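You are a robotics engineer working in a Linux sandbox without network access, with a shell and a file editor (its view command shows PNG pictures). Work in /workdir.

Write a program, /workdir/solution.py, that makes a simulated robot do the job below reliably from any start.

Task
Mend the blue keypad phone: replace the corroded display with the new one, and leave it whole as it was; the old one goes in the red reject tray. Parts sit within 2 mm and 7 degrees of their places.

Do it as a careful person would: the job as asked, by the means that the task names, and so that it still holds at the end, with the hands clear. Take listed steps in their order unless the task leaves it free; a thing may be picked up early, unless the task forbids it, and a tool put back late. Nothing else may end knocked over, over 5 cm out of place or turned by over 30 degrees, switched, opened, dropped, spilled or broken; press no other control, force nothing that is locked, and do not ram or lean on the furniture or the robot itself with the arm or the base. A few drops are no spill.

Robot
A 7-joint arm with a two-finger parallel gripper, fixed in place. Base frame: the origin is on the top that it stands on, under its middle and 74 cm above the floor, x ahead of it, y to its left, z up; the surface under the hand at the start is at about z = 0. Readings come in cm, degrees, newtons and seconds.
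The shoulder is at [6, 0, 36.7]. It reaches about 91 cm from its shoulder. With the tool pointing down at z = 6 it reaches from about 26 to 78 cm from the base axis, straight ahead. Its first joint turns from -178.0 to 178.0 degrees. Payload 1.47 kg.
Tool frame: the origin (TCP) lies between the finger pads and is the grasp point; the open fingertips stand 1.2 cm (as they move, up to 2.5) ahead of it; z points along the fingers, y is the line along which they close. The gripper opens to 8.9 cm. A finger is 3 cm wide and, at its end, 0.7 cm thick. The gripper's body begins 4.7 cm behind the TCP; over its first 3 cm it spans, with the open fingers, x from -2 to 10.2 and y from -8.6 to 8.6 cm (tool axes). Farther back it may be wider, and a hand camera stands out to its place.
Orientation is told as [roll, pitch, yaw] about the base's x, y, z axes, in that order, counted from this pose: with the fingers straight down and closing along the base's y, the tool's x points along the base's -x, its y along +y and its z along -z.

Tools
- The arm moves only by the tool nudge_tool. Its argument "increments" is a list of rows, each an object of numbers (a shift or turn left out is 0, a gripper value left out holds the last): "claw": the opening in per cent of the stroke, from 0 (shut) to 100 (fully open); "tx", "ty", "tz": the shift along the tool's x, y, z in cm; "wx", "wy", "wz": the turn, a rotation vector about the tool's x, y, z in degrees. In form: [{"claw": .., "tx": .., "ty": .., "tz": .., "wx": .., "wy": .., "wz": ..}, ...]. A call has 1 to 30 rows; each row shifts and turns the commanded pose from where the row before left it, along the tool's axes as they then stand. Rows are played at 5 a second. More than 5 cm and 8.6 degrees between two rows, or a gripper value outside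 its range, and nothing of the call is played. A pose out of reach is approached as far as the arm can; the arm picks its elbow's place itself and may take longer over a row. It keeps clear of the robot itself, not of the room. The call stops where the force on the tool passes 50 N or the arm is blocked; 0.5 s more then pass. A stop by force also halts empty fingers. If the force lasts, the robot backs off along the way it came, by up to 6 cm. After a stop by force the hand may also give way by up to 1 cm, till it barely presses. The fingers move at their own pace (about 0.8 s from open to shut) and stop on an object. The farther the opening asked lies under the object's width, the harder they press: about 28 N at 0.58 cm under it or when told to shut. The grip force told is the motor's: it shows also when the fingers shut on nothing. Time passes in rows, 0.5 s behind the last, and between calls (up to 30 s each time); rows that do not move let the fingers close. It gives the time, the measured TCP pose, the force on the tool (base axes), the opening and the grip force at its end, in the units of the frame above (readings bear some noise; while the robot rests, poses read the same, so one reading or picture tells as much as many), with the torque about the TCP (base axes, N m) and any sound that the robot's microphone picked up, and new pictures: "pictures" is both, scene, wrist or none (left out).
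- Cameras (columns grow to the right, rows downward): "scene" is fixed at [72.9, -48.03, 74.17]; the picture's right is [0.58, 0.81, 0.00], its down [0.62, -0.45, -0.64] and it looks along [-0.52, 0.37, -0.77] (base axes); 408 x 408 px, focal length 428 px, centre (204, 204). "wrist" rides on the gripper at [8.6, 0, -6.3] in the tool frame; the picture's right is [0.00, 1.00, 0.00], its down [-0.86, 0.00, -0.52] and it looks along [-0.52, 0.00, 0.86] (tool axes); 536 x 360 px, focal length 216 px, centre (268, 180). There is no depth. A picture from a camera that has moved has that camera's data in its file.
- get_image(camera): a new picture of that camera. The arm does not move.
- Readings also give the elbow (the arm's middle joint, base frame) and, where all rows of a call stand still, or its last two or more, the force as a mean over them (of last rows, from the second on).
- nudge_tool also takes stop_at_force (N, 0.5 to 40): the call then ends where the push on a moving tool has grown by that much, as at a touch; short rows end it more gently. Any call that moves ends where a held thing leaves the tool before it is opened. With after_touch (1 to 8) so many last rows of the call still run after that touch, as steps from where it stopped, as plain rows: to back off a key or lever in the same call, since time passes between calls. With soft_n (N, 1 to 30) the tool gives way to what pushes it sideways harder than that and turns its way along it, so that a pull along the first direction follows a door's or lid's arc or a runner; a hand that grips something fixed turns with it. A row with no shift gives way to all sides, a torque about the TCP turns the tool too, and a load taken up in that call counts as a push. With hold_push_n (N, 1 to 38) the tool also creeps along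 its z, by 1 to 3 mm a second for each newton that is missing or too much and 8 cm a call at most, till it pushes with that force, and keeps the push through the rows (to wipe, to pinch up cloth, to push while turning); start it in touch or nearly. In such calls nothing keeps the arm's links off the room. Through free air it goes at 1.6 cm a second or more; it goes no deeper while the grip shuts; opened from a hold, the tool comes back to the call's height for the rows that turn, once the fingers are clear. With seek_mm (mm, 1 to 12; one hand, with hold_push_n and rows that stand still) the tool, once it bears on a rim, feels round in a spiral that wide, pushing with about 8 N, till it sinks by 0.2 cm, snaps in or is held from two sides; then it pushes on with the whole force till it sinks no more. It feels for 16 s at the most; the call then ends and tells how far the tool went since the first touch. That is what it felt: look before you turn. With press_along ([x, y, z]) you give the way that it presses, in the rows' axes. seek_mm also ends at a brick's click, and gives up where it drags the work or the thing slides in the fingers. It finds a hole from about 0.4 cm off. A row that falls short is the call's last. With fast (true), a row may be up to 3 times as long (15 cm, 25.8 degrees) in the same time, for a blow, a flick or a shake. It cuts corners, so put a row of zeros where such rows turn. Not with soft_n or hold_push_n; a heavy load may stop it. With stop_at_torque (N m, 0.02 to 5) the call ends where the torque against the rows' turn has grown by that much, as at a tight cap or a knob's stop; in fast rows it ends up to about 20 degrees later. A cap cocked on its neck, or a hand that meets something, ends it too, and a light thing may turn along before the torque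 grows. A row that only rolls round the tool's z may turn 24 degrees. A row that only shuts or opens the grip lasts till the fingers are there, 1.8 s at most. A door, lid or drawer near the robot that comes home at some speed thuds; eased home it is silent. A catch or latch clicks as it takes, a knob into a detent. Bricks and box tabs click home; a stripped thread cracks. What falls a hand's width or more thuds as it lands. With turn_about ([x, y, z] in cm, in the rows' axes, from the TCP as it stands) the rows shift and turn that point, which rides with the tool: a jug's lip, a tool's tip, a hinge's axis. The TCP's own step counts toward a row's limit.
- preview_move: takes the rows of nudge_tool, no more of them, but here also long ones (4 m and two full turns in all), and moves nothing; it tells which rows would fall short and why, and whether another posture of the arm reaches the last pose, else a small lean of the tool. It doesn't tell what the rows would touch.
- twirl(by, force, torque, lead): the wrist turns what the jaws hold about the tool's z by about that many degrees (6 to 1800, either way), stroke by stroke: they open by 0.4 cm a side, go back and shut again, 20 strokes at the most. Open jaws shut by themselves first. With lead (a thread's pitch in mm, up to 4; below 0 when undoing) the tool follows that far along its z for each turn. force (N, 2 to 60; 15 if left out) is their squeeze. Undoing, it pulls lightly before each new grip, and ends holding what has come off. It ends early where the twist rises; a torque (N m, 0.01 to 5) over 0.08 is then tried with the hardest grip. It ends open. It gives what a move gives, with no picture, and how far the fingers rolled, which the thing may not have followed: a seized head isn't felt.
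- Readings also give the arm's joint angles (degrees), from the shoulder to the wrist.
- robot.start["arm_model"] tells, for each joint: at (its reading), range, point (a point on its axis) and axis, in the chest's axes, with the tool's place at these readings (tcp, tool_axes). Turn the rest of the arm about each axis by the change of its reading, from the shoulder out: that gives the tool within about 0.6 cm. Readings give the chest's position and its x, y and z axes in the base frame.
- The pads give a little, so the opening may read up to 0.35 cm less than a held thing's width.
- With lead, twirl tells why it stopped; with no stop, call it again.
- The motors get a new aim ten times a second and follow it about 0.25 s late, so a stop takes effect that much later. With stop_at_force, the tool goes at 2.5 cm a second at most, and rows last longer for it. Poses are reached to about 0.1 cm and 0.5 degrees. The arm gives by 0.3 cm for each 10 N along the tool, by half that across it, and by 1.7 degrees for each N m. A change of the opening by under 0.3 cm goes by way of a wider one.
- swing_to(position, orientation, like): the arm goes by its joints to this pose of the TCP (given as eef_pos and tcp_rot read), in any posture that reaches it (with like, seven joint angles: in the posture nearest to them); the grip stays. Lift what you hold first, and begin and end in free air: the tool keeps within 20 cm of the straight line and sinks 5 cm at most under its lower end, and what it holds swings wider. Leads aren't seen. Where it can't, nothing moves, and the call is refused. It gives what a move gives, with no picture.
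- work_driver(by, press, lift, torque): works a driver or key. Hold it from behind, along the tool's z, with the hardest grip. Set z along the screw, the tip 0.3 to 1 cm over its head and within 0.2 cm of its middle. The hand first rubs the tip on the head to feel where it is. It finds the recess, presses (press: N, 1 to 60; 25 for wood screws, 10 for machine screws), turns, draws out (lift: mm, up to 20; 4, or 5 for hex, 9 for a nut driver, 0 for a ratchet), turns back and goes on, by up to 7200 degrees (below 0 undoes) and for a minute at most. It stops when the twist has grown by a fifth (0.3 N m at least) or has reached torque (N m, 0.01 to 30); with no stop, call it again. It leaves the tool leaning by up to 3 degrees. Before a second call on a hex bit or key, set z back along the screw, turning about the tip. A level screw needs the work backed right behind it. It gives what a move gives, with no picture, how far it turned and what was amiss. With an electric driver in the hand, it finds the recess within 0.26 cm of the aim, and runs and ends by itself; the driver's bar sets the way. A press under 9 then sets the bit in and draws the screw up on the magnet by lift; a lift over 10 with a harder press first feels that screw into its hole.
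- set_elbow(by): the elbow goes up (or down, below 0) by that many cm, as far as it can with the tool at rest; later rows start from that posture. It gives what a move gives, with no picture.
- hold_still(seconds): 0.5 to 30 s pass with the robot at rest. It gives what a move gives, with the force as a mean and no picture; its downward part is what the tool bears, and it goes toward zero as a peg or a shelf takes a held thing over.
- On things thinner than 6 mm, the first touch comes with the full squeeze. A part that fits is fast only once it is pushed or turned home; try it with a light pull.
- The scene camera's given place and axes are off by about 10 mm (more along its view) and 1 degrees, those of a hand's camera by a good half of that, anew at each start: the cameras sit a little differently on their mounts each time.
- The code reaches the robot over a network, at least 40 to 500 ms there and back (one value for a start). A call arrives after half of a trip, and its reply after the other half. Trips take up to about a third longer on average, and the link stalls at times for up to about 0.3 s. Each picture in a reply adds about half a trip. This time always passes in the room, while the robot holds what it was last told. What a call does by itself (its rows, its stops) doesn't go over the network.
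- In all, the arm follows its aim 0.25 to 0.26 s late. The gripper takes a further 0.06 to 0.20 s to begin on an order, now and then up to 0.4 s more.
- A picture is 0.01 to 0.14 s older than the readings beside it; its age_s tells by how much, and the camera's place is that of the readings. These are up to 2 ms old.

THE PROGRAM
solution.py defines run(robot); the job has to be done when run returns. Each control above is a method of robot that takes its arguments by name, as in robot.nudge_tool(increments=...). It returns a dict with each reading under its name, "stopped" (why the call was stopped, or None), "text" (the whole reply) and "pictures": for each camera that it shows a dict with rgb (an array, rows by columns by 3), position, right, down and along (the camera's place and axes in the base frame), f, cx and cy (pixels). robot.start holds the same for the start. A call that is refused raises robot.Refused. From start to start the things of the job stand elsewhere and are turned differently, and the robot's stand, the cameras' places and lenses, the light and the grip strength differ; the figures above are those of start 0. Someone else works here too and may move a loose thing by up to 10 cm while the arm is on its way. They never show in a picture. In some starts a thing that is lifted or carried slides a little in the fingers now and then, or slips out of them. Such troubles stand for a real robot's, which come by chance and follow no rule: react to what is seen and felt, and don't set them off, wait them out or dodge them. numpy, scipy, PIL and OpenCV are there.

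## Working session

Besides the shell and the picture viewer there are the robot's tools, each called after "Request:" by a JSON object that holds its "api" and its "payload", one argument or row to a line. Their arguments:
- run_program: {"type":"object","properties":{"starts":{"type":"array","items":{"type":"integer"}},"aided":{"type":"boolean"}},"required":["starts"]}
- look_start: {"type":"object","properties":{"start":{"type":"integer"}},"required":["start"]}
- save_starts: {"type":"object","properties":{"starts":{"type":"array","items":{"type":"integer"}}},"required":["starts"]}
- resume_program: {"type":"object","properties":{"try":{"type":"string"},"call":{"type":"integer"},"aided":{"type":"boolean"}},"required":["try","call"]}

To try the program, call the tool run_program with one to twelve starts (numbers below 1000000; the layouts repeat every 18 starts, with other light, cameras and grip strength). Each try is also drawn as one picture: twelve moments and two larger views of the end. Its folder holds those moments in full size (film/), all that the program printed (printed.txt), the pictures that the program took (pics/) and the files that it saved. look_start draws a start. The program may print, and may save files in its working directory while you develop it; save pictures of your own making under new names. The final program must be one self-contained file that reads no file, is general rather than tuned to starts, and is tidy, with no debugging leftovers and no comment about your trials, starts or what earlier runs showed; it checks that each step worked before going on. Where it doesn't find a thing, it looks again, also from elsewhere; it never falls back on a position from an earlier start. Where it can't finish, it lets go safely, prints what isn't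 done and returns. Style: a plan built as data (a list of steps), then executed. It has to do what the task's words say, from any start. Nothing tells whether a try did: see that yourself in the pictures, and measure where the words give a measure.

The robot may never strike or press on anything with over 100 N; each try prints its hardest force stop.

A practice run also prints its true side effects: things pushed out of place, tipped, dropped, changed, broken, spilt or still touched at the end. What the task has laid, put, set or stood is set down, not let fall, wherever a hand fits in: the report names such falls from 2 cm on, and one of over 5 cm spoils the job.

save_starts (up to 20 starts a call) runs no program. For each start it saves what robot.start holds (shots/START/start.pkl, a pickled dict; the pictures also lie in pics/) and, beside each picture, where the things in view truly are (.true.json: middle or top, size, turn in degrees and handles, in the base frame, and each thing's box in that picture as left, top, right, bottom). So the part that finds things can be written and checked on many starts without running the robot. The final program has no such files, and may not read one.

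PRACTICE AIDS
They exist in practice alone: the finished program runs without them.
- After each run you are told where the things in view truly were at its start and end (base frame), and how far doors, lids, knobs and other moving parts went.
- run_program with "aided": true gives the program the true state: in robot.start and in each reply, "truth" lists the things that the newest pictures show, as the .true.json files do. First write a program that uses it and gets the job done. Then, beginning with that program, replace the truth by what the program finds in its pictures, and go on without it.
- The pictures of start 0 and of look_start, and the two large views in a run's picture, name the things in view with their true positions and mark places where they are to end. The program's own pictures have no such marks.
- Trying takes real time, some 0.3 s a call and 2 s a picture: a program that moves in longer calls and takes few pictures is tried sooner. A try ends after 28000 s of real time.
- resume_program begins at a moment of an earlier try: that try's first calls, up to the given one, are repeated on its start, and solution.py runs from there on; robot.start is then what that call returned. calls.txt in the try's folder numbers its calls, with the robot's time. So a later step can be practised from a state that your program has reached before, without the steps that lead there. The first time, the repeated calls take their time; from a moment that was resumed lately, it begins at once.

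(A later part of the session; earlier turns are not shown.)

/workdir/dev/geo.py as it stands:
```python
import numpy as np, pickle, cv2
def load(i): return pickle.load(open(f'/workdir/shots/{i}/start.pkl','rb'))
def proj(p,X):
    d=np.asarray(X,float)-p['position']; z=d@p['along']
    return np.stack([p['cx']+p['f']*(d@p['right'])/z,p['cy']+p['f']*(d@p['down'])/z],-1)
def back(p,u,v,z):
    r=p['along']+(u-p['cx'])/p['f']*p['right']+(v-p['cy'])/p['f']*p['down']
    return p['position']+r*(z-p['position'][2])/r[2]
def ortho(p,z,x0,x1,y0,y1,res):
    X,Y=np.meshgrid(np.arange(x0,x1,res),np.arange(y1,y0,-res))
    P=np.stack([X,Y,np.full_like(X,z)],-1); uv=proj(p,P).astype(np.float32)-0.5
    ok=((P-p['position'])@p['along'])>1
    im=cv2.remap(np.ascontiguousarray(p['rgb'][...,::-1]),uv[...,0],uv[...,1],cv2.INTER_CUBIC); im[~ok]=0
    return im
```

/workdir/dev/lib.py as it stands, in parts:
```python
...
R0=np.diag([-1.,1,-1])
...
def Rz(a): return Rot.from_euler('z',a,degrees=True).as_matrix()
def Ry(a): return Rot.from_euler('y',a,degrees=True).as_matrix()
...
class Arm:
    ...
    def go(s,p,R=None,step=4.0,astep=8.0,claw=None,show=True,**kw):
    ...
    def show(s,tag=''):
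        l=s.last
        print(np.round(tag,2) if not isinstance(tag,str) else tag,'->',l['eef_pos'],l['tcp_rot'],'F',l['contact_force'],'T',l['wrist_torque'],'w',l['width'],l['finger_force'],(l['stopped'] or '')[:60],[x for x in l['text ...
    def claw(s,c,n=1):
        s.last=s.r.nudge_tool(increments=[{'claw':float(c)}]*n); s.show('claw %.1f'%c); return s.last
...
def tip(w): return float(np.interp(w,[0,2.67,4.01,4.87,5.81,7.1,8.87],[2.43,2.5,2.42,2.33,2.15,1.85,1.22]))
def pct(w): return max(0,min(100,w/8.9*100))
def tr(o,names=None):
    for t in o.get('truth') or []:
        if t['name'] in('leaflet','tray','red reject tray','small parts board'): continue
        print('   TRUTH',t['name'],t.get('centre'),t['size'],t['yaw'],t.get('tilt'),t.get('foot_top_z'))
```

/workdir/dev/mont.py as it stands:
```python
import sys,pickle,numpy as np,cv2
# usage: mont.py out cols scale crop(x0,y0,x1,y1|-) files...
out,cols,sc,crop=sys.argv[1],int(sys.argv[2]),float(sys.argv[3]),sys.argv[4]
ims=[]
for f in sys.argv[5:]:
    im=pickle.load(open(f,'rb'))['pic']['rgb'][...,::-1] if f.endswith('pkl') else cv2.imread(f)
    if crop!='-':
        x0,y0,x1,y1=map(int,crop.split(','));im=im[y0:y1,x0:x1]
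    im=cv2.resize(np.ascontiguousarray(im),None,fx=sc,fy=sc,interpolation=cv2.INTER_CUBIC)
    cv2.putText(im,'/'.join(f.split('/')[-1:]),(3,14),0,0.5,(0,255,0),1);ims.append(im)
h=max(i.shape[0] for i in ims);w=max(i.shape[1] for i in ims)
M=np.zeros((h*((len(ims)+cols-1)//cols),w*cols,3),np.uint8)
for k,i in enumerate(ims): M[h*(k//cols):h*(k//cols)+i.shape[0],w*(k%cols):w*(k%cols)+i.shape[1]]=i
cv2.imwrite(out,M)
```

View /workdir/a.png

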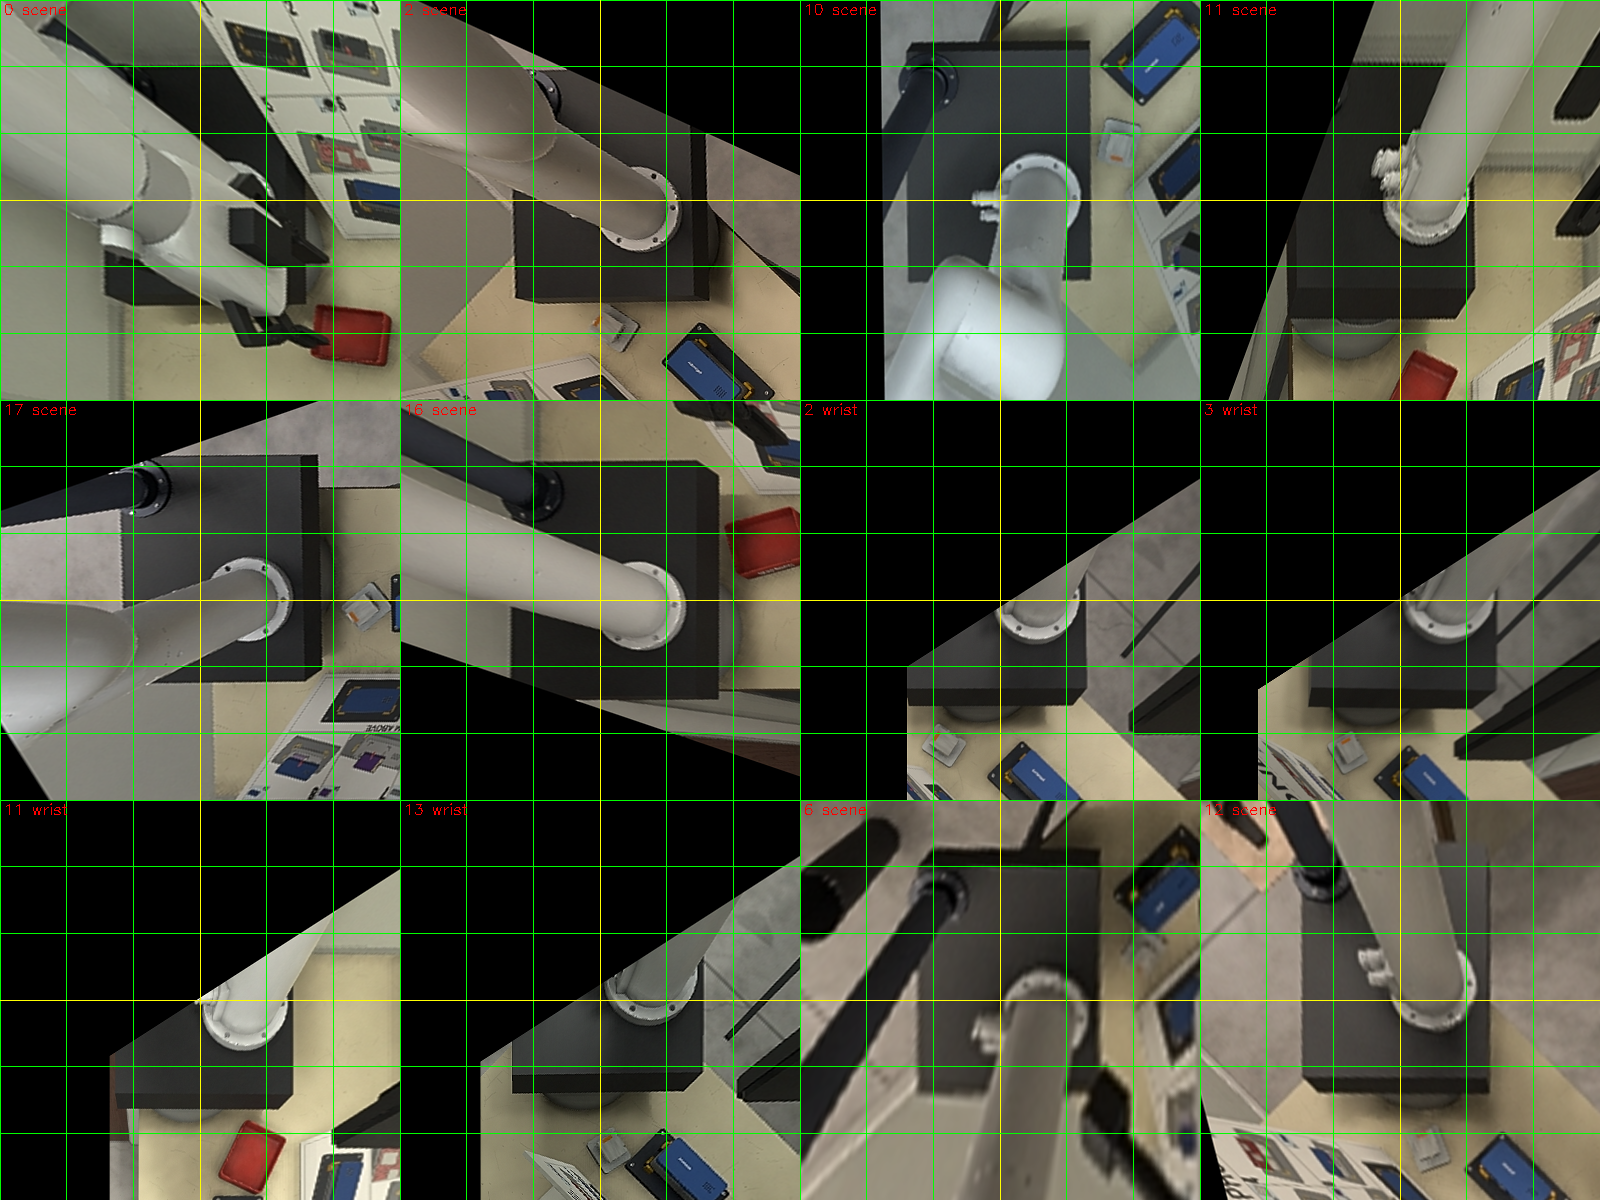

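```bash
cd /workdir; cat > dev/kin.py <<'EOF'
import numpy as np
from scipy.spatial.transform import Rotation as Rot
class Kin:
    def __init__(s,start):
        m=start['arm_model']; s.at=np.array(m['at']); s.lim=np.array(m['range'])
        s.pt=np.array(m['point'])+[0,0,36.7]; s.ax=np.array(m['axis']); s.ax/=np.linalg.norm(s.ax,axis=1)[:,None]
        s.tcp=np.array(m['tcp'])+[0,0,36.7]; s.Rt=np.array(m['tool_axes']).T
    def fk(s,q):
        R=np.eye(3);t=np.zeros(3);P=[];A=[]
        for i in range(7):
            P.append(R@s.pt[i]+t);A.append(R@s.ax[i])
            r=Rot.from_rotvec(s.ax[i]*np.radians(q[i]-s.at[i])).as_matrix()
            t=t+R@(s.pt[i]-r@s.pt[i]);R=R@r
        return R@s.tcp+t,R@s.Rt,np.array(P),np.array(A)
EOF
python3 -c "
import sys,glob; sys.path.insert(0,'dev')
from geo import *; from kin import *
np.set_printoptions(precision=2,suppress=True,linewidth=200)
k=Kin(load(0))
p,R,P,A=k.fk(np.zeros(7)); print(p,R,P,A,sep='\n')
for f in sorted(glob.glob('runs/002_start0/*.pkl')):
    l=pickle.load(open(f,'rb'))['last']; p,R,P,A=k.fk(l['joint angles']); print(f[-9:],l['eef_pos'],p-l['eef_pos'],l['joint angles'],l['elbow'],P[4])
for q4 in (150,160,170,175,181):
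    p,R,P,A=k.fk([0,0,0,q4,0,0,0]); print(q4,np.linalg.norm(P[4]-P[1]))
ims=[]
for i,c in [(0,'scene'),(11,'scene'),(16,'scene'),(6,'scene'),(12,'scene'),(10,'scene')]:
    s=load(i); import json
    t=[t for t in json.load(open(f'shots/{i}/pics/000_{c}.true.json'))['things'] if t['name']=='blue battery cover'][0]
    pic=dict(s['pictures'][c]); Rr=Rot.from_euler('z',-t['yaw'],degrees=True).as_matrix(); o=np.array(t['centre'][:2]+[0])
    pic['position']=Rr@(pic['position']-o)
    for kk in ('right','down','along'): pic[kk]=Rr@pic[kk]
    im=ortho(pic,0,-80,70,-40,60,0.3)
    for g in range(-80,70,10):
        kx=int((g+80)/0.3); cv2.line(im,(kx,0),(kx,400),(0,160,0) if g else (0,255,255),1)
    for g in range(-40,60,10):
        ky=int((60-g)/0.3); cv2.line(im,(0,ky),(600,ky),(0,160,0) if g else (0,255,255),1)
    b=Rr@(np.array([6,0,0])-o); cv2.circle(im,(int((b[0]+80)/.3),int((60-b[1])/.3)),5,(0,0,255),2)
    cv2.putText(im,f'{i} {c}',(3,14),0,0.5,(0,0,255),1); ims.append(im)
cv2.imwrite('a.png',np.vstack([np.hstack(ims[k:k+3]) for k in (0,3)]))
"
```

```text
[ -4.08  -0.   124.94]
[[-1. -0.  0.]
 [ 0. -1.  0.]
 [ 0.  0.  1.]]
[[  6.     0.    36.7 ]
 [  6.     0.    36.7 ]
 [  6.     0.    66.  ]
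 [ 11.25  -0.    66.01]
 [  3.5    0.   100.26]
 [  3.5    0.   100.26]
 [ -4.09  -0.   109.96]]
[[ 0.  0.  1.]
 [-0.  1.  0.]
 [ 0.  0.  1.]
 [-0.  1. -0.]
 [ 0.  0.  1.]
 [-0.  1. -0.]
 [ 0.  0.  1.]]
leaf0.pkl [24.5, 5.0, 26.99] [-0.    0.02  0.  ] [-6.8, -63.7, 12.6, 170.2, 19.2, 74.8, 84.1] [-17.51, 4.1, 54.64] [17.31  2.77 51.69]
leaf1.pkl [30.99, 9.99, 27.88] [ 0.   -0.04  0.01] [-5.7, -43.5, 19.8, 159.8, 25.0, 63.0, 87.6] [-10.26, 3.05, 61.45] [23.47  6.55 52.35]
leaf2.pkl [40.94, 9.93, 27.83] [ 0.01  0.01 -0.01] [-11.7, -19.6, 22.1, 144.1, 19.7, 54.5, 88.0] [1.13, 3.01, 66.09] [33.43  6.47 52.28]
leaf3.pkl [51.02, 9.85, 27.78] [0.04 0.07 0.04] [-14.0, 0.8, 22.9, 125.1, 10.5, 53.3, 92.9] [11.36, 0.71, 65.9] [43.49  5.79 52.16]
leaf4.pkl [21.06, 6.07, 21.01] [0.01 0.04 0.01] [49.9, -99.3, -55.4, 181.0, -49.6, 91.7, 141.3] [-9.56, -25.38, 34.64] [16.3  -3.61 44.47]
leaf5.pkl [31.03, 6.05, 20.78] [-0.01 -0.02 -0.01] [71.8, -79.5, -69.4, 163.5, -62.3, 78.4, 145.8] [1.66, -28.72, 43.66] [26.79 -3.94 44.21]
leaf6.pkl [40.92, 6.01, 20.82] [-0.03 -0.01 -0.05] [89.3, -72.3, -78.6, 145.3, -65.4, 74.8, 144.0] [10.78, -27.7, 46.67] [36.46 -3.8  44.25]
leaf7.pkl [50.9, 5.91, 20.88] [-0.03  0.03 -0.02] [105.5, -70.7, -86.0, 125.4, -66.1, 75.5, 139.2] [18.46, -25.3, 46.54] [45.95 -3.48 44.4 ]
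0/ph0.pkl [34.93, -9.94, 10.08] [ 0.02 -0.01  0.01] [19.6, 3.1, -36.8, 162.2, 7.0, 15.4, 155.8] [12.45, -1.26, 65.83] [27.99 -6.86 34.76]
0/ph1.pkl [37.98, -10.0, 6.93] [-0.02  0.02  0.01] [12.5, 15.8, -23.3, 154.5, 30.1, 12.5, 140.4] [18.48, 0.74, 63.8] [32.06 -5.16 31.61]
0/ph2.pkl [42.02, -9.97, 6.86] [-0.02  0.02  0.01] [13.3, 20.3, -23.4, 146.9, 29.4, 16.3, 142.6] [21.02, 1.39, 62.71] [35.92 -5.35 31.55]
0/ph3.pkl [54.17, -9.55, 5.93] [ 0.02  0.02 -0.02] [13.0, 35.7, -22.6, 121.5, 28.5, 27.9, 148.5] [26.79, 2.85, 57.62] [47.7  -5.55 30.59]
150 29.302134009038863
160 24.25122949737075
170 19.083052225556937
175 16.486998536038914
181 13.40254884003937
```

View /workdir/a.png

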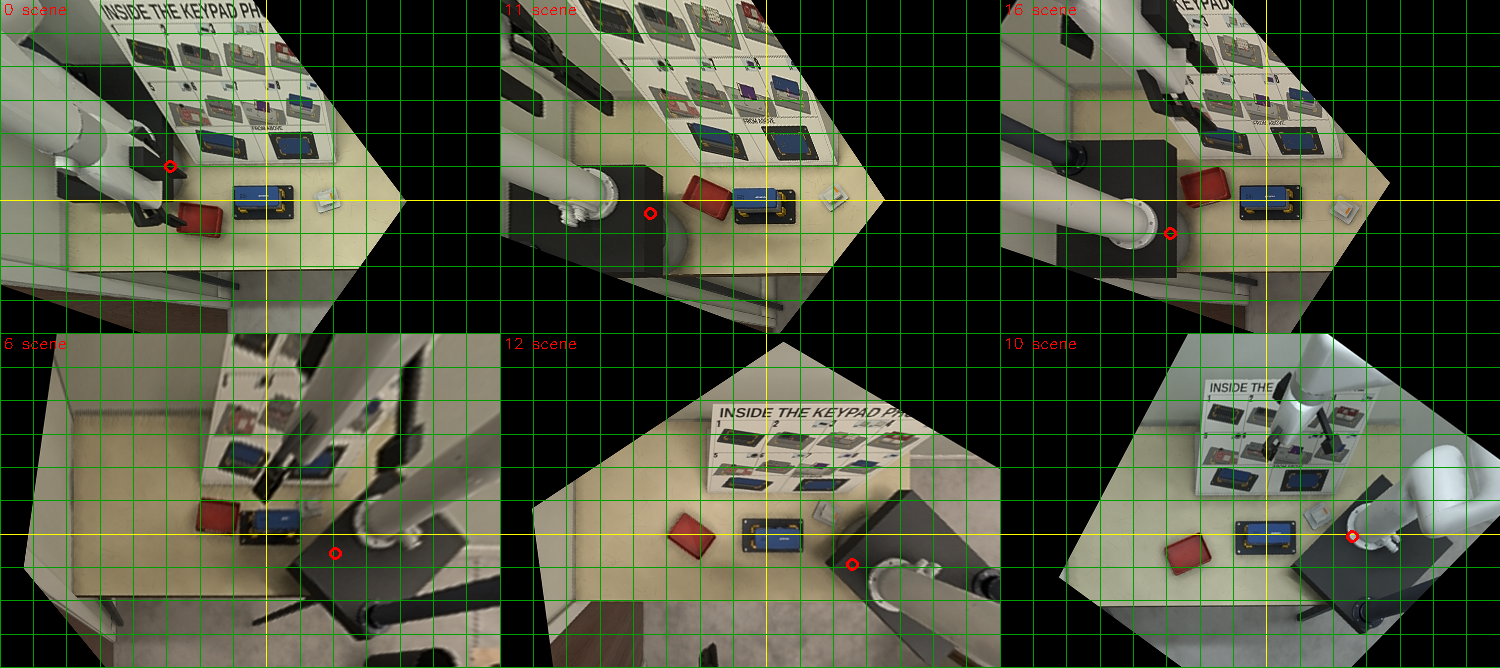

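```bash
cd /workdir; cat >> dev/lib.py <<'EOF'
def fine(a,p,R=None,n=3):
    p=np.array(p,float)
    a.go(p,R,show=False)
    for i in range(n):
        e=p-np.array(a.last['eef_pos'])
        if np.abs(e).max()<0.025: break
        a.go(a.p+e,show=False)
    a.show('fine %d'%i)
def item(o,n): return [t for t in o['truth'] if t['name']==n][0]
EOF
cat > dev/e6.py <<'EOF'
def run(robot):
    a=Arm(robot)
    a.go([32,-10,8],R0,claw=pct(4.5))
    a.go([32,-10,1.5+tip(4.5)],step=1,stop_at_force=3)
    print('floor',a.last['eef_pos'][2]-tip(4.5))
    fine(a,[32,-10,2.2+tip(3.8)])
    a.claw(pct(3.8-0.6),4); a.pic('g0')
    for i in range(4):
        a.go(a.p+[0,0,0.1],stop_at_force=20)
    a.go([32,-10,7]); a.pic('g2')
    a.go([18,-16,7])
    a.go([18,-16,2.0],step=0.5,stop_at_force=3); print(a.last['joint angles'],a.last['elbow'])
    a.claw(pct(5.0),2)
    a.go([18,-16,9],claw=100)
    a.go([35,-10,7]); a.pic('in0')
    a.go([37,-10,4.0]); a.pic('in1')
    a.go([38,-18,9],Rz(90)@R0)
    R=Rz(90)@Ry(-28)@R0
    a.go([32,-8,5.0],R,stop_at_force=5);a.pic('side0')
    a.go([32,-7,3.7],R,stop_at_force=5);a.pic('side1')
    a.go([32,-8,7],R)
    a.go([38,-10,9],R0)
EOF
cat dev/lib.py dev/e6.py > solution.py
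```

```text
(no output)
```

Request:
{"api": "resume_program", "payload": {
  "try": "006_start0",
  "call": 71,
  "aided": true
}}

```text
start 0: the program ran to its end; ended at 133 s after 28 calls; force stops 0; side effects: none; picture: runs/007_start0/film.png
truly, at the start (base frame, cm): new display middle [54.2, -9.5, 1.6], turned 17.0 degrees; phone fascia middle [35.0, -10.0, 2.2], turned 0.0 degrees; grey inner housing middle [35.0, -10.0, 2.7], turned 0.0 degrees; blue battery cover middle [35.0, -10.0, 3.7], turned 0.0 degrees; tray top [16.5, -15.5, 0.4], turned -7.0 degrees; red reject tray middle [16.5, -15.5, 1.0], turned -7.0 degrees; small parts board middle [54.2, -9.5, 0.7], turned 17.0 degrees; leaflet middle [36.0, 11.2, 13.3], turned 0.0 degrees
truly, at the end (base frame, cm): keypad middle [37.6, -10.0, 2.2], turned 0.0 degrees; new display middle [54.2, -9.5, 1.6], turned 17.0 degrees; red circuit board middle [49.2, -2.5, 0.2], turned 0.0 degrees; round speaker middle [45.3, -2.6, 0.4], turned 0.0 degrees; purple keypad-phone battery middle [50.8, -21.0, 1.7], turned 0.0 degrees; phone fascia middle [35.0, -10.0, 2.2], turned 0.0 degrees; grey inner housing middle [48.9, -21.0, 0.9], turned 0.0 degrees; blue battery cover middle [35.0, -21.1, 0.4], turned 0.0 degrees; corroded display middle [18.0, -16.1, 0.7], turned 0.0 degrees; tray top [16.5, -15.6, 0.4], turned -7.0 degrees; small parts board middle [54.2, -9.5, 0.7], turned 17.0 degrees; leaflet middle [36.0, 11.2, 13.3], turned 0.0 degrees; red reject tray middle [16.5, -15.6, 1.0], turned -7.0 degrees
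.1  []
[ 32.   -10.     3.87] -> [32.03, -9.92, 4.29] [0.2, 0.0, -0.3] F [-1.7, -0.2, 0.5] T [0.01, 0.0, 0.03] w 4.46 0.1 stopped in row 5: the force on the tool changed by as much a []
floor 1.9212790697674418
fine 2 -> [31.98, -10.01, 4.61] [0.3, 0.0, -0.3] F [0.2, 1.2, -0.2] T [0.0, 0.03, 0.04] w 4.53 0.1  []
claw 36.0 -> [32.04, -9.97, 4.62] [0.3, 0.0, -0.2] F [0.2, 0.0, 0.4] T [0.02, 0.0, -0.02] w 3.81 27.0  ['mean force: [-0.05, -0.34, 0.34]']
[32.06 -9.97  4.79] -> [32.04, -9.96, 4.7] [0.3, 0.0, -0.2] F [-0.2, -0.9, -0.2] T [0.03, -0.02, 0.01] w 3.81 27.0  []
[32.06 -9.97  4.89] -> [32.04, -9.97, 4.81] [0.2, 0.0, -0.2] F [0.1, -0.3, -1.0] T [-0.03, 0.0, -0.01] w 3.81 27.1  []
[32.06 -9.97  4.99] -> [32.01, -9.96, 4.9] [0.2, 0.1, -0.2] F [0.4, 0.2, -0.1] T [-0.02, -0.02, -0.03] w 3.81 27.1  []
[32.06 -9.97  5.09] -> [32.04, -9.97, 5.05] [0.3, 0.0, -0.2] F [-0.1, 0.4, -0.2] T [-0.01, -0.01, 0.01] w 3.81 26.9  []
[ 32 -10   7] -> [31.89, -10.03, 7.01] [0.3, 0.1, -0.3] F [-0.1, 0.2, -0.1] T [0.04, -0.01, 0.01] w 3.81 27.0  []
[ 18 -16   7] -> [17.93, -16.11, 6.97] [0.3, 0.0, -0.3] F [-0.7, -0.5, 0.5] T [0.0, -0.01, 0.03] w 3.81 27.5  []
[ 18. -16.   2.] -> [18.09, -16.03, 3.09] [0.3, 0.0, -0.2] F [0.2, 0.3, 1.7] T [0.0, -0.01, -0.05] w 3.81 27.4 stopped in row 10: the force on the tool changed by as much  []
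[30.9, 35.4, -53.6, 165.9, 105.9, 29.3, 55.1] [25.21, 6.35, 58.99]
claw 56.2 -> [18.0, -15.98, 3.08] [0.3, 0.0, -0.2] F [-0.2, 0.6, -0.3] T [0.01, 0.0, 0.0] w 5.0 0.1  ['mean force: [-0.05, 0.05, 0.01]']
[ 18 -16   9] -> [17.93, -16.02, 9.02] [0.4, 0.1, -0.1] F [0.2, 0.3, -0.4] T [0.01, 0.01, -0.01] w 8.89 0.1  []
[ 35 -10   7] -> [35.06, -9.93, 6.81] [0.6, 0.1, -0.1] F [0.4, -0.4, 0.7] T [0.0, -0.02, 0.0] w 8.89 0.0  []
[ 37. -10.   4.] -> [37.01, -10.03, 3.84] [0.6, 0.1, -0.2] F [0.0, -0.8, -0.6] T [0.02, -0.01, -0.01] w 8.89 0.1  []
[ 38 -18   9] -> [37.95, -18.02, 8.91] [0.3, -0.1, 90.1] F [-0.3, 1.1, 0.4] T [-0.02, 0.02, 0.03] w 8.89 0.1  []
[32. -8.  5.] -> [31.94, -7.97, 4.93] [-0.1, -27.9, 90.2] F [-0.2, 0.3, -0.5] T [0.02, -0.02, -0.01] w 8.89 0.2  []
[32.  -7.   3.7] -> [32.0, -7.39, 4.24] [-0.3, -27.9, 90.2] F [-0.1, 0.8, 0.7] T [0.0, -0.04, 0.02] w 8.89 0.1 stopped in row 1: the force on the tool changed by as much a []
[32 -8  7] -> [31.9, -8.01, 6.99] [0.2, -28.1, 90.0] F [-0.9, 0.8, -0.1] T [0.01, -0.03, -0.03] w 8.89 0.1  []
[ 38 -10   9] -> [37.92, -10.06, 8.98] [0.1, 0.2, -0.2] F [0.2, 0.1, 0.5] T [-0.03, 0.01, 0.0] w 8.89 0.1  []
```

```bash
cd /workdir; R=runs/007_start0; python3 dev/mont.py a.png 2 2.6 120,20,420,250 $R/g2.pkl $R/in?.pkl $R/side0.pkl
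```

```text
(no output)
```

View /workdir/a.png

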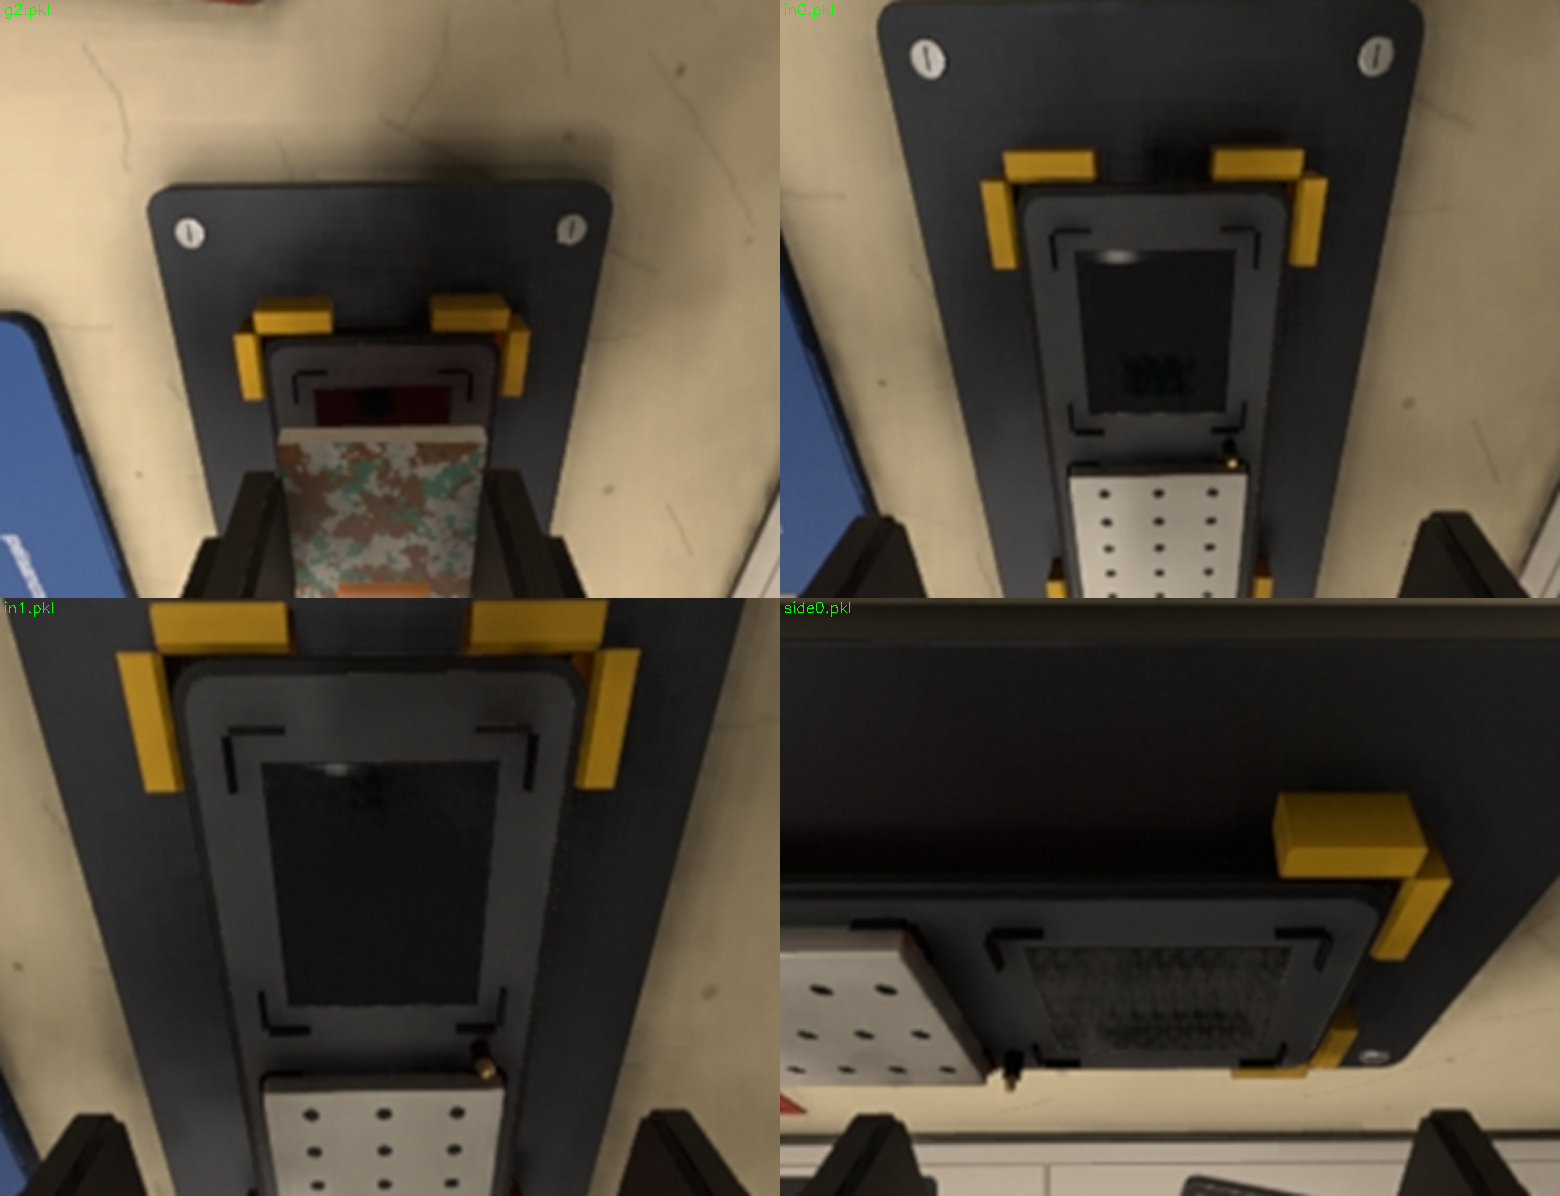

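```bash
cd /workdir; cat >> dev/lib.py <<'EOF'
def down_log(a,z1,f=4,dz=0.05):
    while a.p[2]>z1:
        a.go(a.p-[0,0,dz],show=False)
        o=a.r.hold_still(seconds=0.5); h=[x for x in (a.last['text']+'\n'+o['text']).split('\n') if 'heard' in x]
        print('   cmd %.2f'%a.p[2],o['eef_pos'],o['contact_force'],o['wrist_torque'],h)
        if o['contact_force'][2]>f: break
def T(a,n):
    o=a.r.get_image(camera='scene'); 
    for t in o['truth']:
        if t['name'] in n: print('   TRUTH',t['name'],t.get('centre'),t['yaw'],t.get('tilt'),t.get('foot_top_z'))
EOF
cat > dev/e7.py <<'EOF'
def run(robot):
    a=Arm(robot)
    a.go([54.2,-9.5,7],Rz(17)@R0,claw=pct(5))
    fine(a,[54.2,-9.5,1.45+tip(3.8)])
    a.claw(pct(3.2),4); a.pic('g0')
    a.go([54.2,-9.5,7]); 
    a.go([32,-10,7],R0); a.pic('g1')
    fine(a,[32,-10,2.45+tip(3.8)]); a.pic('g2')
    down_log(a,4.2)
    a.claw(pct(4.5),2)
    a.go([35,-10,7],claw=pct(5.2)); tr(a.pic('in0'))
    # board
    a.go([49.15,-2.52,7]); fine(a,[49.15,-2.52,2.7])
    down_log(a,2.0,f=1.5)
    a.claw(pct(3.9),4)
    a.go([49.15,-2.52,7]); tr(a.pic('g3'))
    a.go([35.05,-10,7]); fine(a,[35.05,-10,2.95+tip(4.5)]); tr(a.pic('g4'))
    down_log(a,4.2)
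    a.claw(pct(5.3),2)
    a.go([35,-10,7],claw=pct(6.5)); tr(a.pic('in1'))
EOF
cat dev/lib.py dev/e7.py > solution.py
```

```text
(no output)
```

Request:
{"api": "resume_program", "payload": {
  "try": "007_start0",
  "call": 99,
  "aided": true
}}

```text
start 0: the program ran to its end; ended at 231 s after 105 calls; force stops 0; side effects: none; picture: runs/008_start0/film.png
truly, at the start (base frame, cm): new display middle [54.2, -9.5, 1.6], turned 17.0 degrees; phone fascia middle [35.0, -10.0, 2.2], turned 0.0 degrees; grey inner housing middle [35.0, -10.0, 2.7], turned 0.0 degrees; blue battery cover middle [35.0, -10.0, 3.7], turned 0.0 degrees; tray top [16.5, -15.5, 0.4], turned -7.0 degrees; red reject tray middle [16.5, -15.5, 1.0], turned -7.0 degrees; small parts board middle [54.2, -9.5, 0.7], turned 17.0 degrees; leaflet middle [36.0, 11.2, 13.3], turned 0.0 degrees
truly, at the end (base frame, cm): keypad middle [37.6, -10.0, 2.2], turned 0.0 degrees; new display middle [32.0, -10.0, 2.2], turned 0.0 degrees; red circuit board middle [49.2, -2.4, 0.2], turned 0.0 degrees; round speaker middle [45.3, -2.4, 0.4], turned 1.0 degrees; purple keypad-phone battery middle [50.8, -21.0, 1.7], turned 0.0 degrees; phone fascia middle [35.0, -10.0, 2.2], turned 0.0 degrees; grey inner housing middle [48.9, -21.0, 0.9], turned 0.0 degrees; blue battery cover middle [35.0, -21.1, 0.4], turned 0.0 degrees; corroded display middle [18.0, -15.9, 0.7], turned 0.0 degrees; tray top [16.5, -15.7, 0.4], turned -7.0 degrees; small parts board middle [54.2, -9.5, 0.7], turned 17.0 degrees; leaflet middle [36.0, 11.2, 13.3], turned 0.0 degrees; red reject tray middle [16.5, -15.7, 1.0], turned -7.0 degrees
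2] [4.4, 3.8, 0.5] 0.0 0 [2.0, 2.5]
   TRUTH red circuit board [49.2, -2.4, 0.2] [11.2, 4.5, 0.4] 0.0 0 [0.0, 0.4]
   TRUTH round speaker [45.3, -2.4, 0.4] [1.8, 1.8, 0.5] 1.0 0 [0.1, 0.6]
   TRUTH purple keypad-phone battery [50.8, -21.0, 1.7] [5.4, 3.8, 0.6] 0.0 0 [1.5, 2.0]
   TRUTH phone fascia [35.0, -10.0, 2.2] [12.2, 5.4, 1.2] 0.0 0 [1.6, 2.8]
   TRUTH grey inner housing [48.9, -21.0, 0.9] [12.2, 5.4, 1.7] 0.0 0 [0.0, 1.7]
   TRUTH blue battery cover [35.0, -21.1, 0.4] [12.2, 5.6, 0.8] 0.0 0 [0.0, 0.8]
   cmd 5.04 [35.15, -10.06, 5.33] [0.6, -0.2, 0.2] [0.01, 0.01, 0.02] []
   cmd 4.99 [35.16, -10.08, 5.25] [-0.6, 0.5, 0.4] [-0.03, 0.02, -0.01] []
   cmd 4.94 [35.15, -10.08, 5.25] [0.0, 0.3, 0.3] [-0.02, -0.01, 0.01] []
   cmd 4.89 [35.15, -10.08, 5.25] [-0.1, 1.0, 0.2] [0.01, 0.02, -0.01] []
   cmd 4.84 [35.15, -10.06, 5.17] [0.5, -0.3, 0.0] [-0.01, -0.01, -0.03] []
   cmd 4.79 [35.14, -10.06, 5.16] [-0.3, -0.9, -0.3] [-0.03, 0.01, 0.0] []
   cmd 4.74 [35.16, -10.05, 5.02] [-0.1, 0.3, 0.0] [0.01, 0.03, -0.03] []
   cmd 4.69 [35.15, -10.05, 5.02] [0.0, -0.4, 0.2] [0.02, 0.01, -0.01] []
   cmd 4.64 [35.16, -10.06, 4.98] [-0.5, -0.3, 0.1] [0.0, 0.04, 0.01] []
   cmd 4.59 [35.16, -10.06, 4.98] [-0.6, 0.2, 0.2] [-0.02, 0.0, -0.01] []
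   cmd 4.54 [35.14, -10.05, 4.88] [-0.5, 1.2, 0.0] [0.02, 0.03, 0.02] []
   cmd 4.49 [35.14, -10.05, 4.88] [-0.1, -0.7, 1.3] [-0.01, 0.0, -0.05] []
   cmd 4.44 [35.14, -10.05, 4.86] [-1.0, 0.7, 2.3] [0.05, -0.02, 0.01] []
   cmd 4.39 [35.14, -10.05, 4.86] [-1.1, -0.3, 3.2] [0.05, 0.03, 0.01] []
   cmd 4.34 [35.14, -10.05, 4.83] [-0.1, 0.3, 5.9] [0.14, 0.03, 0.03] []
claw 59.6 -> [35.14, -10.04, 4.86] [0.1, -0.2, 0.0] F [0.2, -0.1, -0.4] T [-0.01, 0.01, -0.01] w 5.35 0.0  ['mean force: [-0.28, -0.05, 0.01]']
[ 35 -10   7] -> [35.13, -10.0, 7.37] [0.1, -0.2, 0.0] F [0.1, 0.1, 0.0] T [-0.02, -0.01, 0.02] w 6.5 0.1  []
   TRUTH keypad [37.6, -10.0, 2.2] [4.6, 4.2, 0.5] 0.0 0 [2.0, 2.5]
   TRUTH new display [32.0, -10.0, 2.2] [4.4, 3.8, 0.5] 0.0 0 [2.0, 2.5]
   TRUTH red circuit board [49.2, -2.4, 0.2] [11.2, 4.5, 0.4] 0.0 0 [0.0, 0.4]
   TRUTH round speaker [45.3, -2.4, 0.4] [1.8, 1.8, 0.5] 1.0 0 [0.1, 0.6]
   TRUTH purple keypad-phone battery [50.8, -21.0, 1.7] [5.4, 3.8, 0.6] 0.0 0 [1.5, 2.0]
   TRUTH phone fascia [35.0, -10.0, 2.2] [12.2, 5.4, 1.2] 0.0 0 [1.6, 2.8]
   TRUTH grey inner housing [48.9, -21.0, 0.9] [12.2, 5.4, 1.7] 0.0 0 [0.0, 1.7]
   TRUTH blue battery cover [35.0, -21.1, 0.4] [12.2, 5.6, 0.8] 0.0 0 [0.0, 0.8]
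```

```bash
cd /workdir; R=runs/008_start0; grep -v 'TRUTH \(pho\|blue\|purp\|grey\|keyp\|corr\)' $R/printed.txt | cut -c1-150; python3 dev/mont.py a.png 3 1.7 120,0,420,320 $R/g1.pkl $R/g2.pkl $R/in0.pkl $R/g3.pkl $R/g4.pkl $R/in1.pkl
```

```text
[54.2 -9.5  7. ] -> [54.2, -9.6, 6.95] [-0.1, 0.1, 16.9] F [-0.3, -0.8, 0.3] T [0.01, 0.01, 0.0] w 5.0 0.1  []
fine 2 -> [54.23, -9.52, 3.83] [-0.1, 0.0, 16.8] F [1.2, -0.2, 0.0] T [0.03, 0.04, -0.02] w 5.0 0.0  []
claw 36.0 -> [54.17, -9.48, 3.89] [-0.1, 0.0, 16.8] F [0.0, 0.2, 0.1] T [0.0, -0.02, 0.01] w 3.8 26.5  ['mean force: [-0.15, 0.11, 0.37]']
[54.2 -9.5  7. ] -> [54.18, -9.55, 6.92] [-0.1, 0.0, 16.9] F [-0.4, 0.1, 0.0] T [0.01, 0.01, 0.0] w 3.8 27.0  []
[ 32 -10   7] -> [31.91, -9.99, 6.93] [-0.2, -0.2, -0.1] F [0.5, 0.0, -0.2] T [-0.03, 0.01, -0.01] w 3.8 26.9  []
fine 2 -> [31.94, -10.04, 4.87] [-0.1, -0.1, -0.1] F [-0.4, 0.8, 0.7] T [-0.02, -0.04, 0.0] w 3.8 26.9  []
   cmd 4.87 [31.98, -10.04, 4.77] [0.1, 0.0, -0.1] [0.02, 0.04, 0.03] []
   cmd 4.82 [31.98, -10.04, 4.77] [-0.9, -0.7, 0.3] [-0.04, 0.01, 0.03] []
   cmd 4.77 [31.97, -10.05, 4.66] [-0.8, 0.1, 0.6] [0.0, -0.03, -0.03] []
   cmd 4.72 [31.97, -10.05, 4.66] [-0.1, 0.4, -0.3] [-0.01, 0.01, 0.0] []
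   cmd 4.67 [31.98, -10.03, 4.63] [-0.1, 0.9, 2.4] [-0.05, -0.07, -0.01] []
   cmd 4.62 [31.98, -10.03, 4.63] [1.3, 1.3, 1.2] [-0.03, -0.08, 0.05] []
   cmd 4.57 [31.98, -10.03, 4.63] [0.5, 1.5, 2.2] [-0.03, -0.07, 0.03] []
   cmd 4.52 [31.98, -10.01, 4.61] [-1.5, 2.4, 5.7] [-0.1, -0.08, 0.01] []
claw 50.6 -> [31.98, -10.01, 4.62] [-0.3, -0.3, -0.1] F [0.2, 0.3, 0.6] T [-0.02, 0.0, 0.0] w 4.5 0.0  ['mean force: [0.06, 0.1, 0.27]']
[ 35 -10   7] -> [34.99, -9.99, 6.91] [0.0, 0.1, -0.1] F [-0.6, -0.9, 0.0] T [-0.01, 0.01, 0.04] w 5.19 0.0  []
   TRUTH new display [32.0, -10.0, 2.2] [4.4, 3.8, 0.5] 0.0 0 [2.0, 2.5]
   TRUTH red circuit board [49.2, -2.5, 0.2] [11.2, 4.5, 0.4] 0.0 0 [0.0, 0.4]
   TRUTH round speaker [45.3, -2.6, 0.4] [1.8, 1.8, 0.5] 0.0 0 [0.1, 0.6]
[49.15 -2.52  7.  ] -> [49.18, -2.48, 6.83] [0.0, 0.3, -0.1] F [-0.4, -0.3, -0.4] T [-0.01, 0.02, 0.04] w 5.19 0.0  []
fine 2 -> [49.1, -2.5, 2.74] [0.0, 0.1, -0.1] F [-0.8, 0.6, -0.2] T [0.04, -0.02, -0.01] w 5.19 0.0  []
   cmd 2.76 [49.09, -2.49, 2.66] [-0.8, 1.1, -0.8] [0.02, 0.0, -0.02] []
   cmd 2.71 [49.09, -2.49, 2.65] [0.1, -0.1, 0.3] [0.02, -0.04, 0.01] []
   cmd 2.66 [49.09, -2.49, 2.65] [0.8, 1.1, -1.3] [0.01, -0.02, 0.0] []
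   cmd 2.61 [49.1, -2.5, 2.55] [-0.2, -0.8, 0.6] [-0.02, 0.0, 0.02] []
   cmd 2.56 [49.1, -2.5, 2.55] [0.6, 0.1, -0.8] [-0.02, 0.0, 0.03] []
   cmd 2.51 [49.12, -2.48, 2.45] [0.0, -0.3, 0.6] [-0.01, -0.03, 0.01] []
   cmd 2.46 [49.12, -2.48, 2.45] [0.4, 0.0, -0.9] [-0.01, 0.01, 0.01] []
   cmd 2.41 [49.11, -2.5, 2.35] [-0.7, -0.9, -0.2] [0.0, 0.02, -0.01] []
   cmd 2.36 [49.11, -2.5, 2.34] [0.8, 0.1, -0.2] [-0.02, 0.04, -0.05] []
   cmd 2.31 [49.13, -2.48, 2.26] [0.8, 0.7, 0.3] [0.01, -0.02, 0.0] []
   cmd 2.26 [49.12, -2.48, 2.26] [0.4, 0.5, 0.5] [-0.03, 0.01, -0.01] []
   cmd 2.21 [49.12, -2.48, 2.26] [-1.2, 0.1, 2.9] [0.01, -0.04, -0.03] []
claw 43.8 -> [49.23, -2.5, 2.57] [0.1, -0.1, 0.0] F [0.1, -0.7, -0.2] T [0.04, 0.01, -0.02] w 3.92 0.1 stopped in row 2: the held thing left the tool;
[49.15 -2.52  7.  ] -> [49.23, -2.52, 7.34] [0.1, -0.2, 0.0] F [0.3, 0.1, -1.1] T [-0.01, -0.01, 0.03] w 3.92 0.0  []
   TRUTH new display [32.0, -10.0, 2.2] [4.4, 3.8, 0.5] 0.0 0 [2.0, 2.5]
   TRUTH red circuit board [49.2, -2.4, 0.2] [11.2, 4.5, 0.4] 0.0 0 [0.0, 0.4]
   TRUTH round speaker [45.3, -2.4, 0.4] [1.8, 1.8, 0.5] 1.0 0 [0.1, 0.6]
[ 35.05 -10.     7.  ] -> [35.19, -9.92, 7.19] [0.1, -0.3, 0.0] F [0.2, 0.6, -0.1] T [-0.03, 0.02, -0.04] w 3.92 0.2  []
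fine 2 -> [35.08, -9.99, 5.34] [0.1, -0.2, 0.0] F [-0.5, 0.5, -1.1] T [0.02, -0.03, -0.02] w 3.92 0.0  []
   TRUTH new display [32.0, -10.0, 2.2] [4.4, 3.8, 0.5] 0.0 0 [2.0, 2.5]
   TRUTH red circuit board [49.2, -2.4, 0.2] [11.2, 4.5, 0.4] 0.0 0 [0.0, 0.4]
   TRUTH round speaker [45.3, -2.4, 0.4] [1.8, 1.8, 0.5] 1.0 0 [0.1, 0.6]
   cmd 5.04 [35.15, -10.06, 5.33] [0.6, -0.2, 0.2] [0.01, 0.01, 0.02] []
   cmd 4.99 [35.16, -10.08, 5.25] [-0.6, 0.5, 0.4] [-0.03, 0.02, -0.01] []
   cmd 4.94 [35.15, -10.08, 5.25] [0.0, 0.3, 0.3] [-0.02, -0.01, 0.01] []
   cmd 4.89 [35.15, -10.08, 5.25] [-0.1, 1.0, 0.2] [0.01, 0.02, -0.01] []
   cmd 4.84 [35.15, -10.06, 5.17] [0.5, -0.3, 0.0] [-0.01, -0.01, -0.03] []
   cmd 4.79 [35.14, -10.06, 5.16] [-0.3, -0.9, -0.3] [-0.03, 0.01, 0.0] []
   cmd 4.74 [35.16, -10.05, 5.02] [-0.1, 0.3, 0.0] [0.01, 0.03, -0.03] []
   cmd 4.69 [35.15, -10.05, 5.02] [0.0, -0.4, 0.2] [0.02, 0.01, -0.01] []
   cmd 4.64 [35.16, -10.06, 4.98] [-0.5, -0.3, 0.1] [0.0, 0.04, 0.01] []
   cmd 4.59 [35.16, -10.06, 4.98] [-0.6, 0.2, 0.2] [-0.02, 0.0, -0.01] []
   cmd 4.54 [35.14, -10.05, 4.88] [-0.5, 1.2, 0.0] [0.02, 0.03, 0.02] []
   cmd 4.49 [35.14, -10.05, 4.88] [-0.1, -0.7, 1.3] [-0.01, 0.0, -0.05] []
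   cmd 4.44 [35.14, -10.05, 4.86] [-1.0, 0.7, 2.3] [0.05, -0.02, 0.01] []
   cmd 4.39 [35.14, -10.05, 4.86] [-1.1, -0.3, 3.2] [0.05, 0.03, 0.01] []
   cmd 4.34 [35.14, -10.05, 4.83] [-0.1, 0.3, 5.9] [0.14, 0.03, 0.03] []
claw 59.6 -> [35.14, -10.04, 4.86] [0.1, -0.2, 0.0] F [0.2, -0.1, -0.4] T [-0.01, 0.01, -0.01] w 5.35 0.0  ['mean force: [-0.28, -0.05, 0.01]']
[ 35 -10   7] -> [35.13, -10.0, 7.37] [0.1, -0.2, 0.0] F [0.1, 0.1, 0.0] T [-0.02, -0.01, 0.02] w 6.5 0.1  []
   TRUTH new display [32.0, -10.0, 2.2] [4.4, 3.8, 0.5] 0.0 0 [2.0, 2.5]
   TRUTH red circuit board [49.2, -2.4, 0.2] [11.2, 4.5, 0.4] 0.0 0 [0.0, 0.4]
   TRUTH round speaker [45.3, -2.4, 0.4] [1.8, 1.8, 0.5] 1.0 0 [0.1, 0.6]
```

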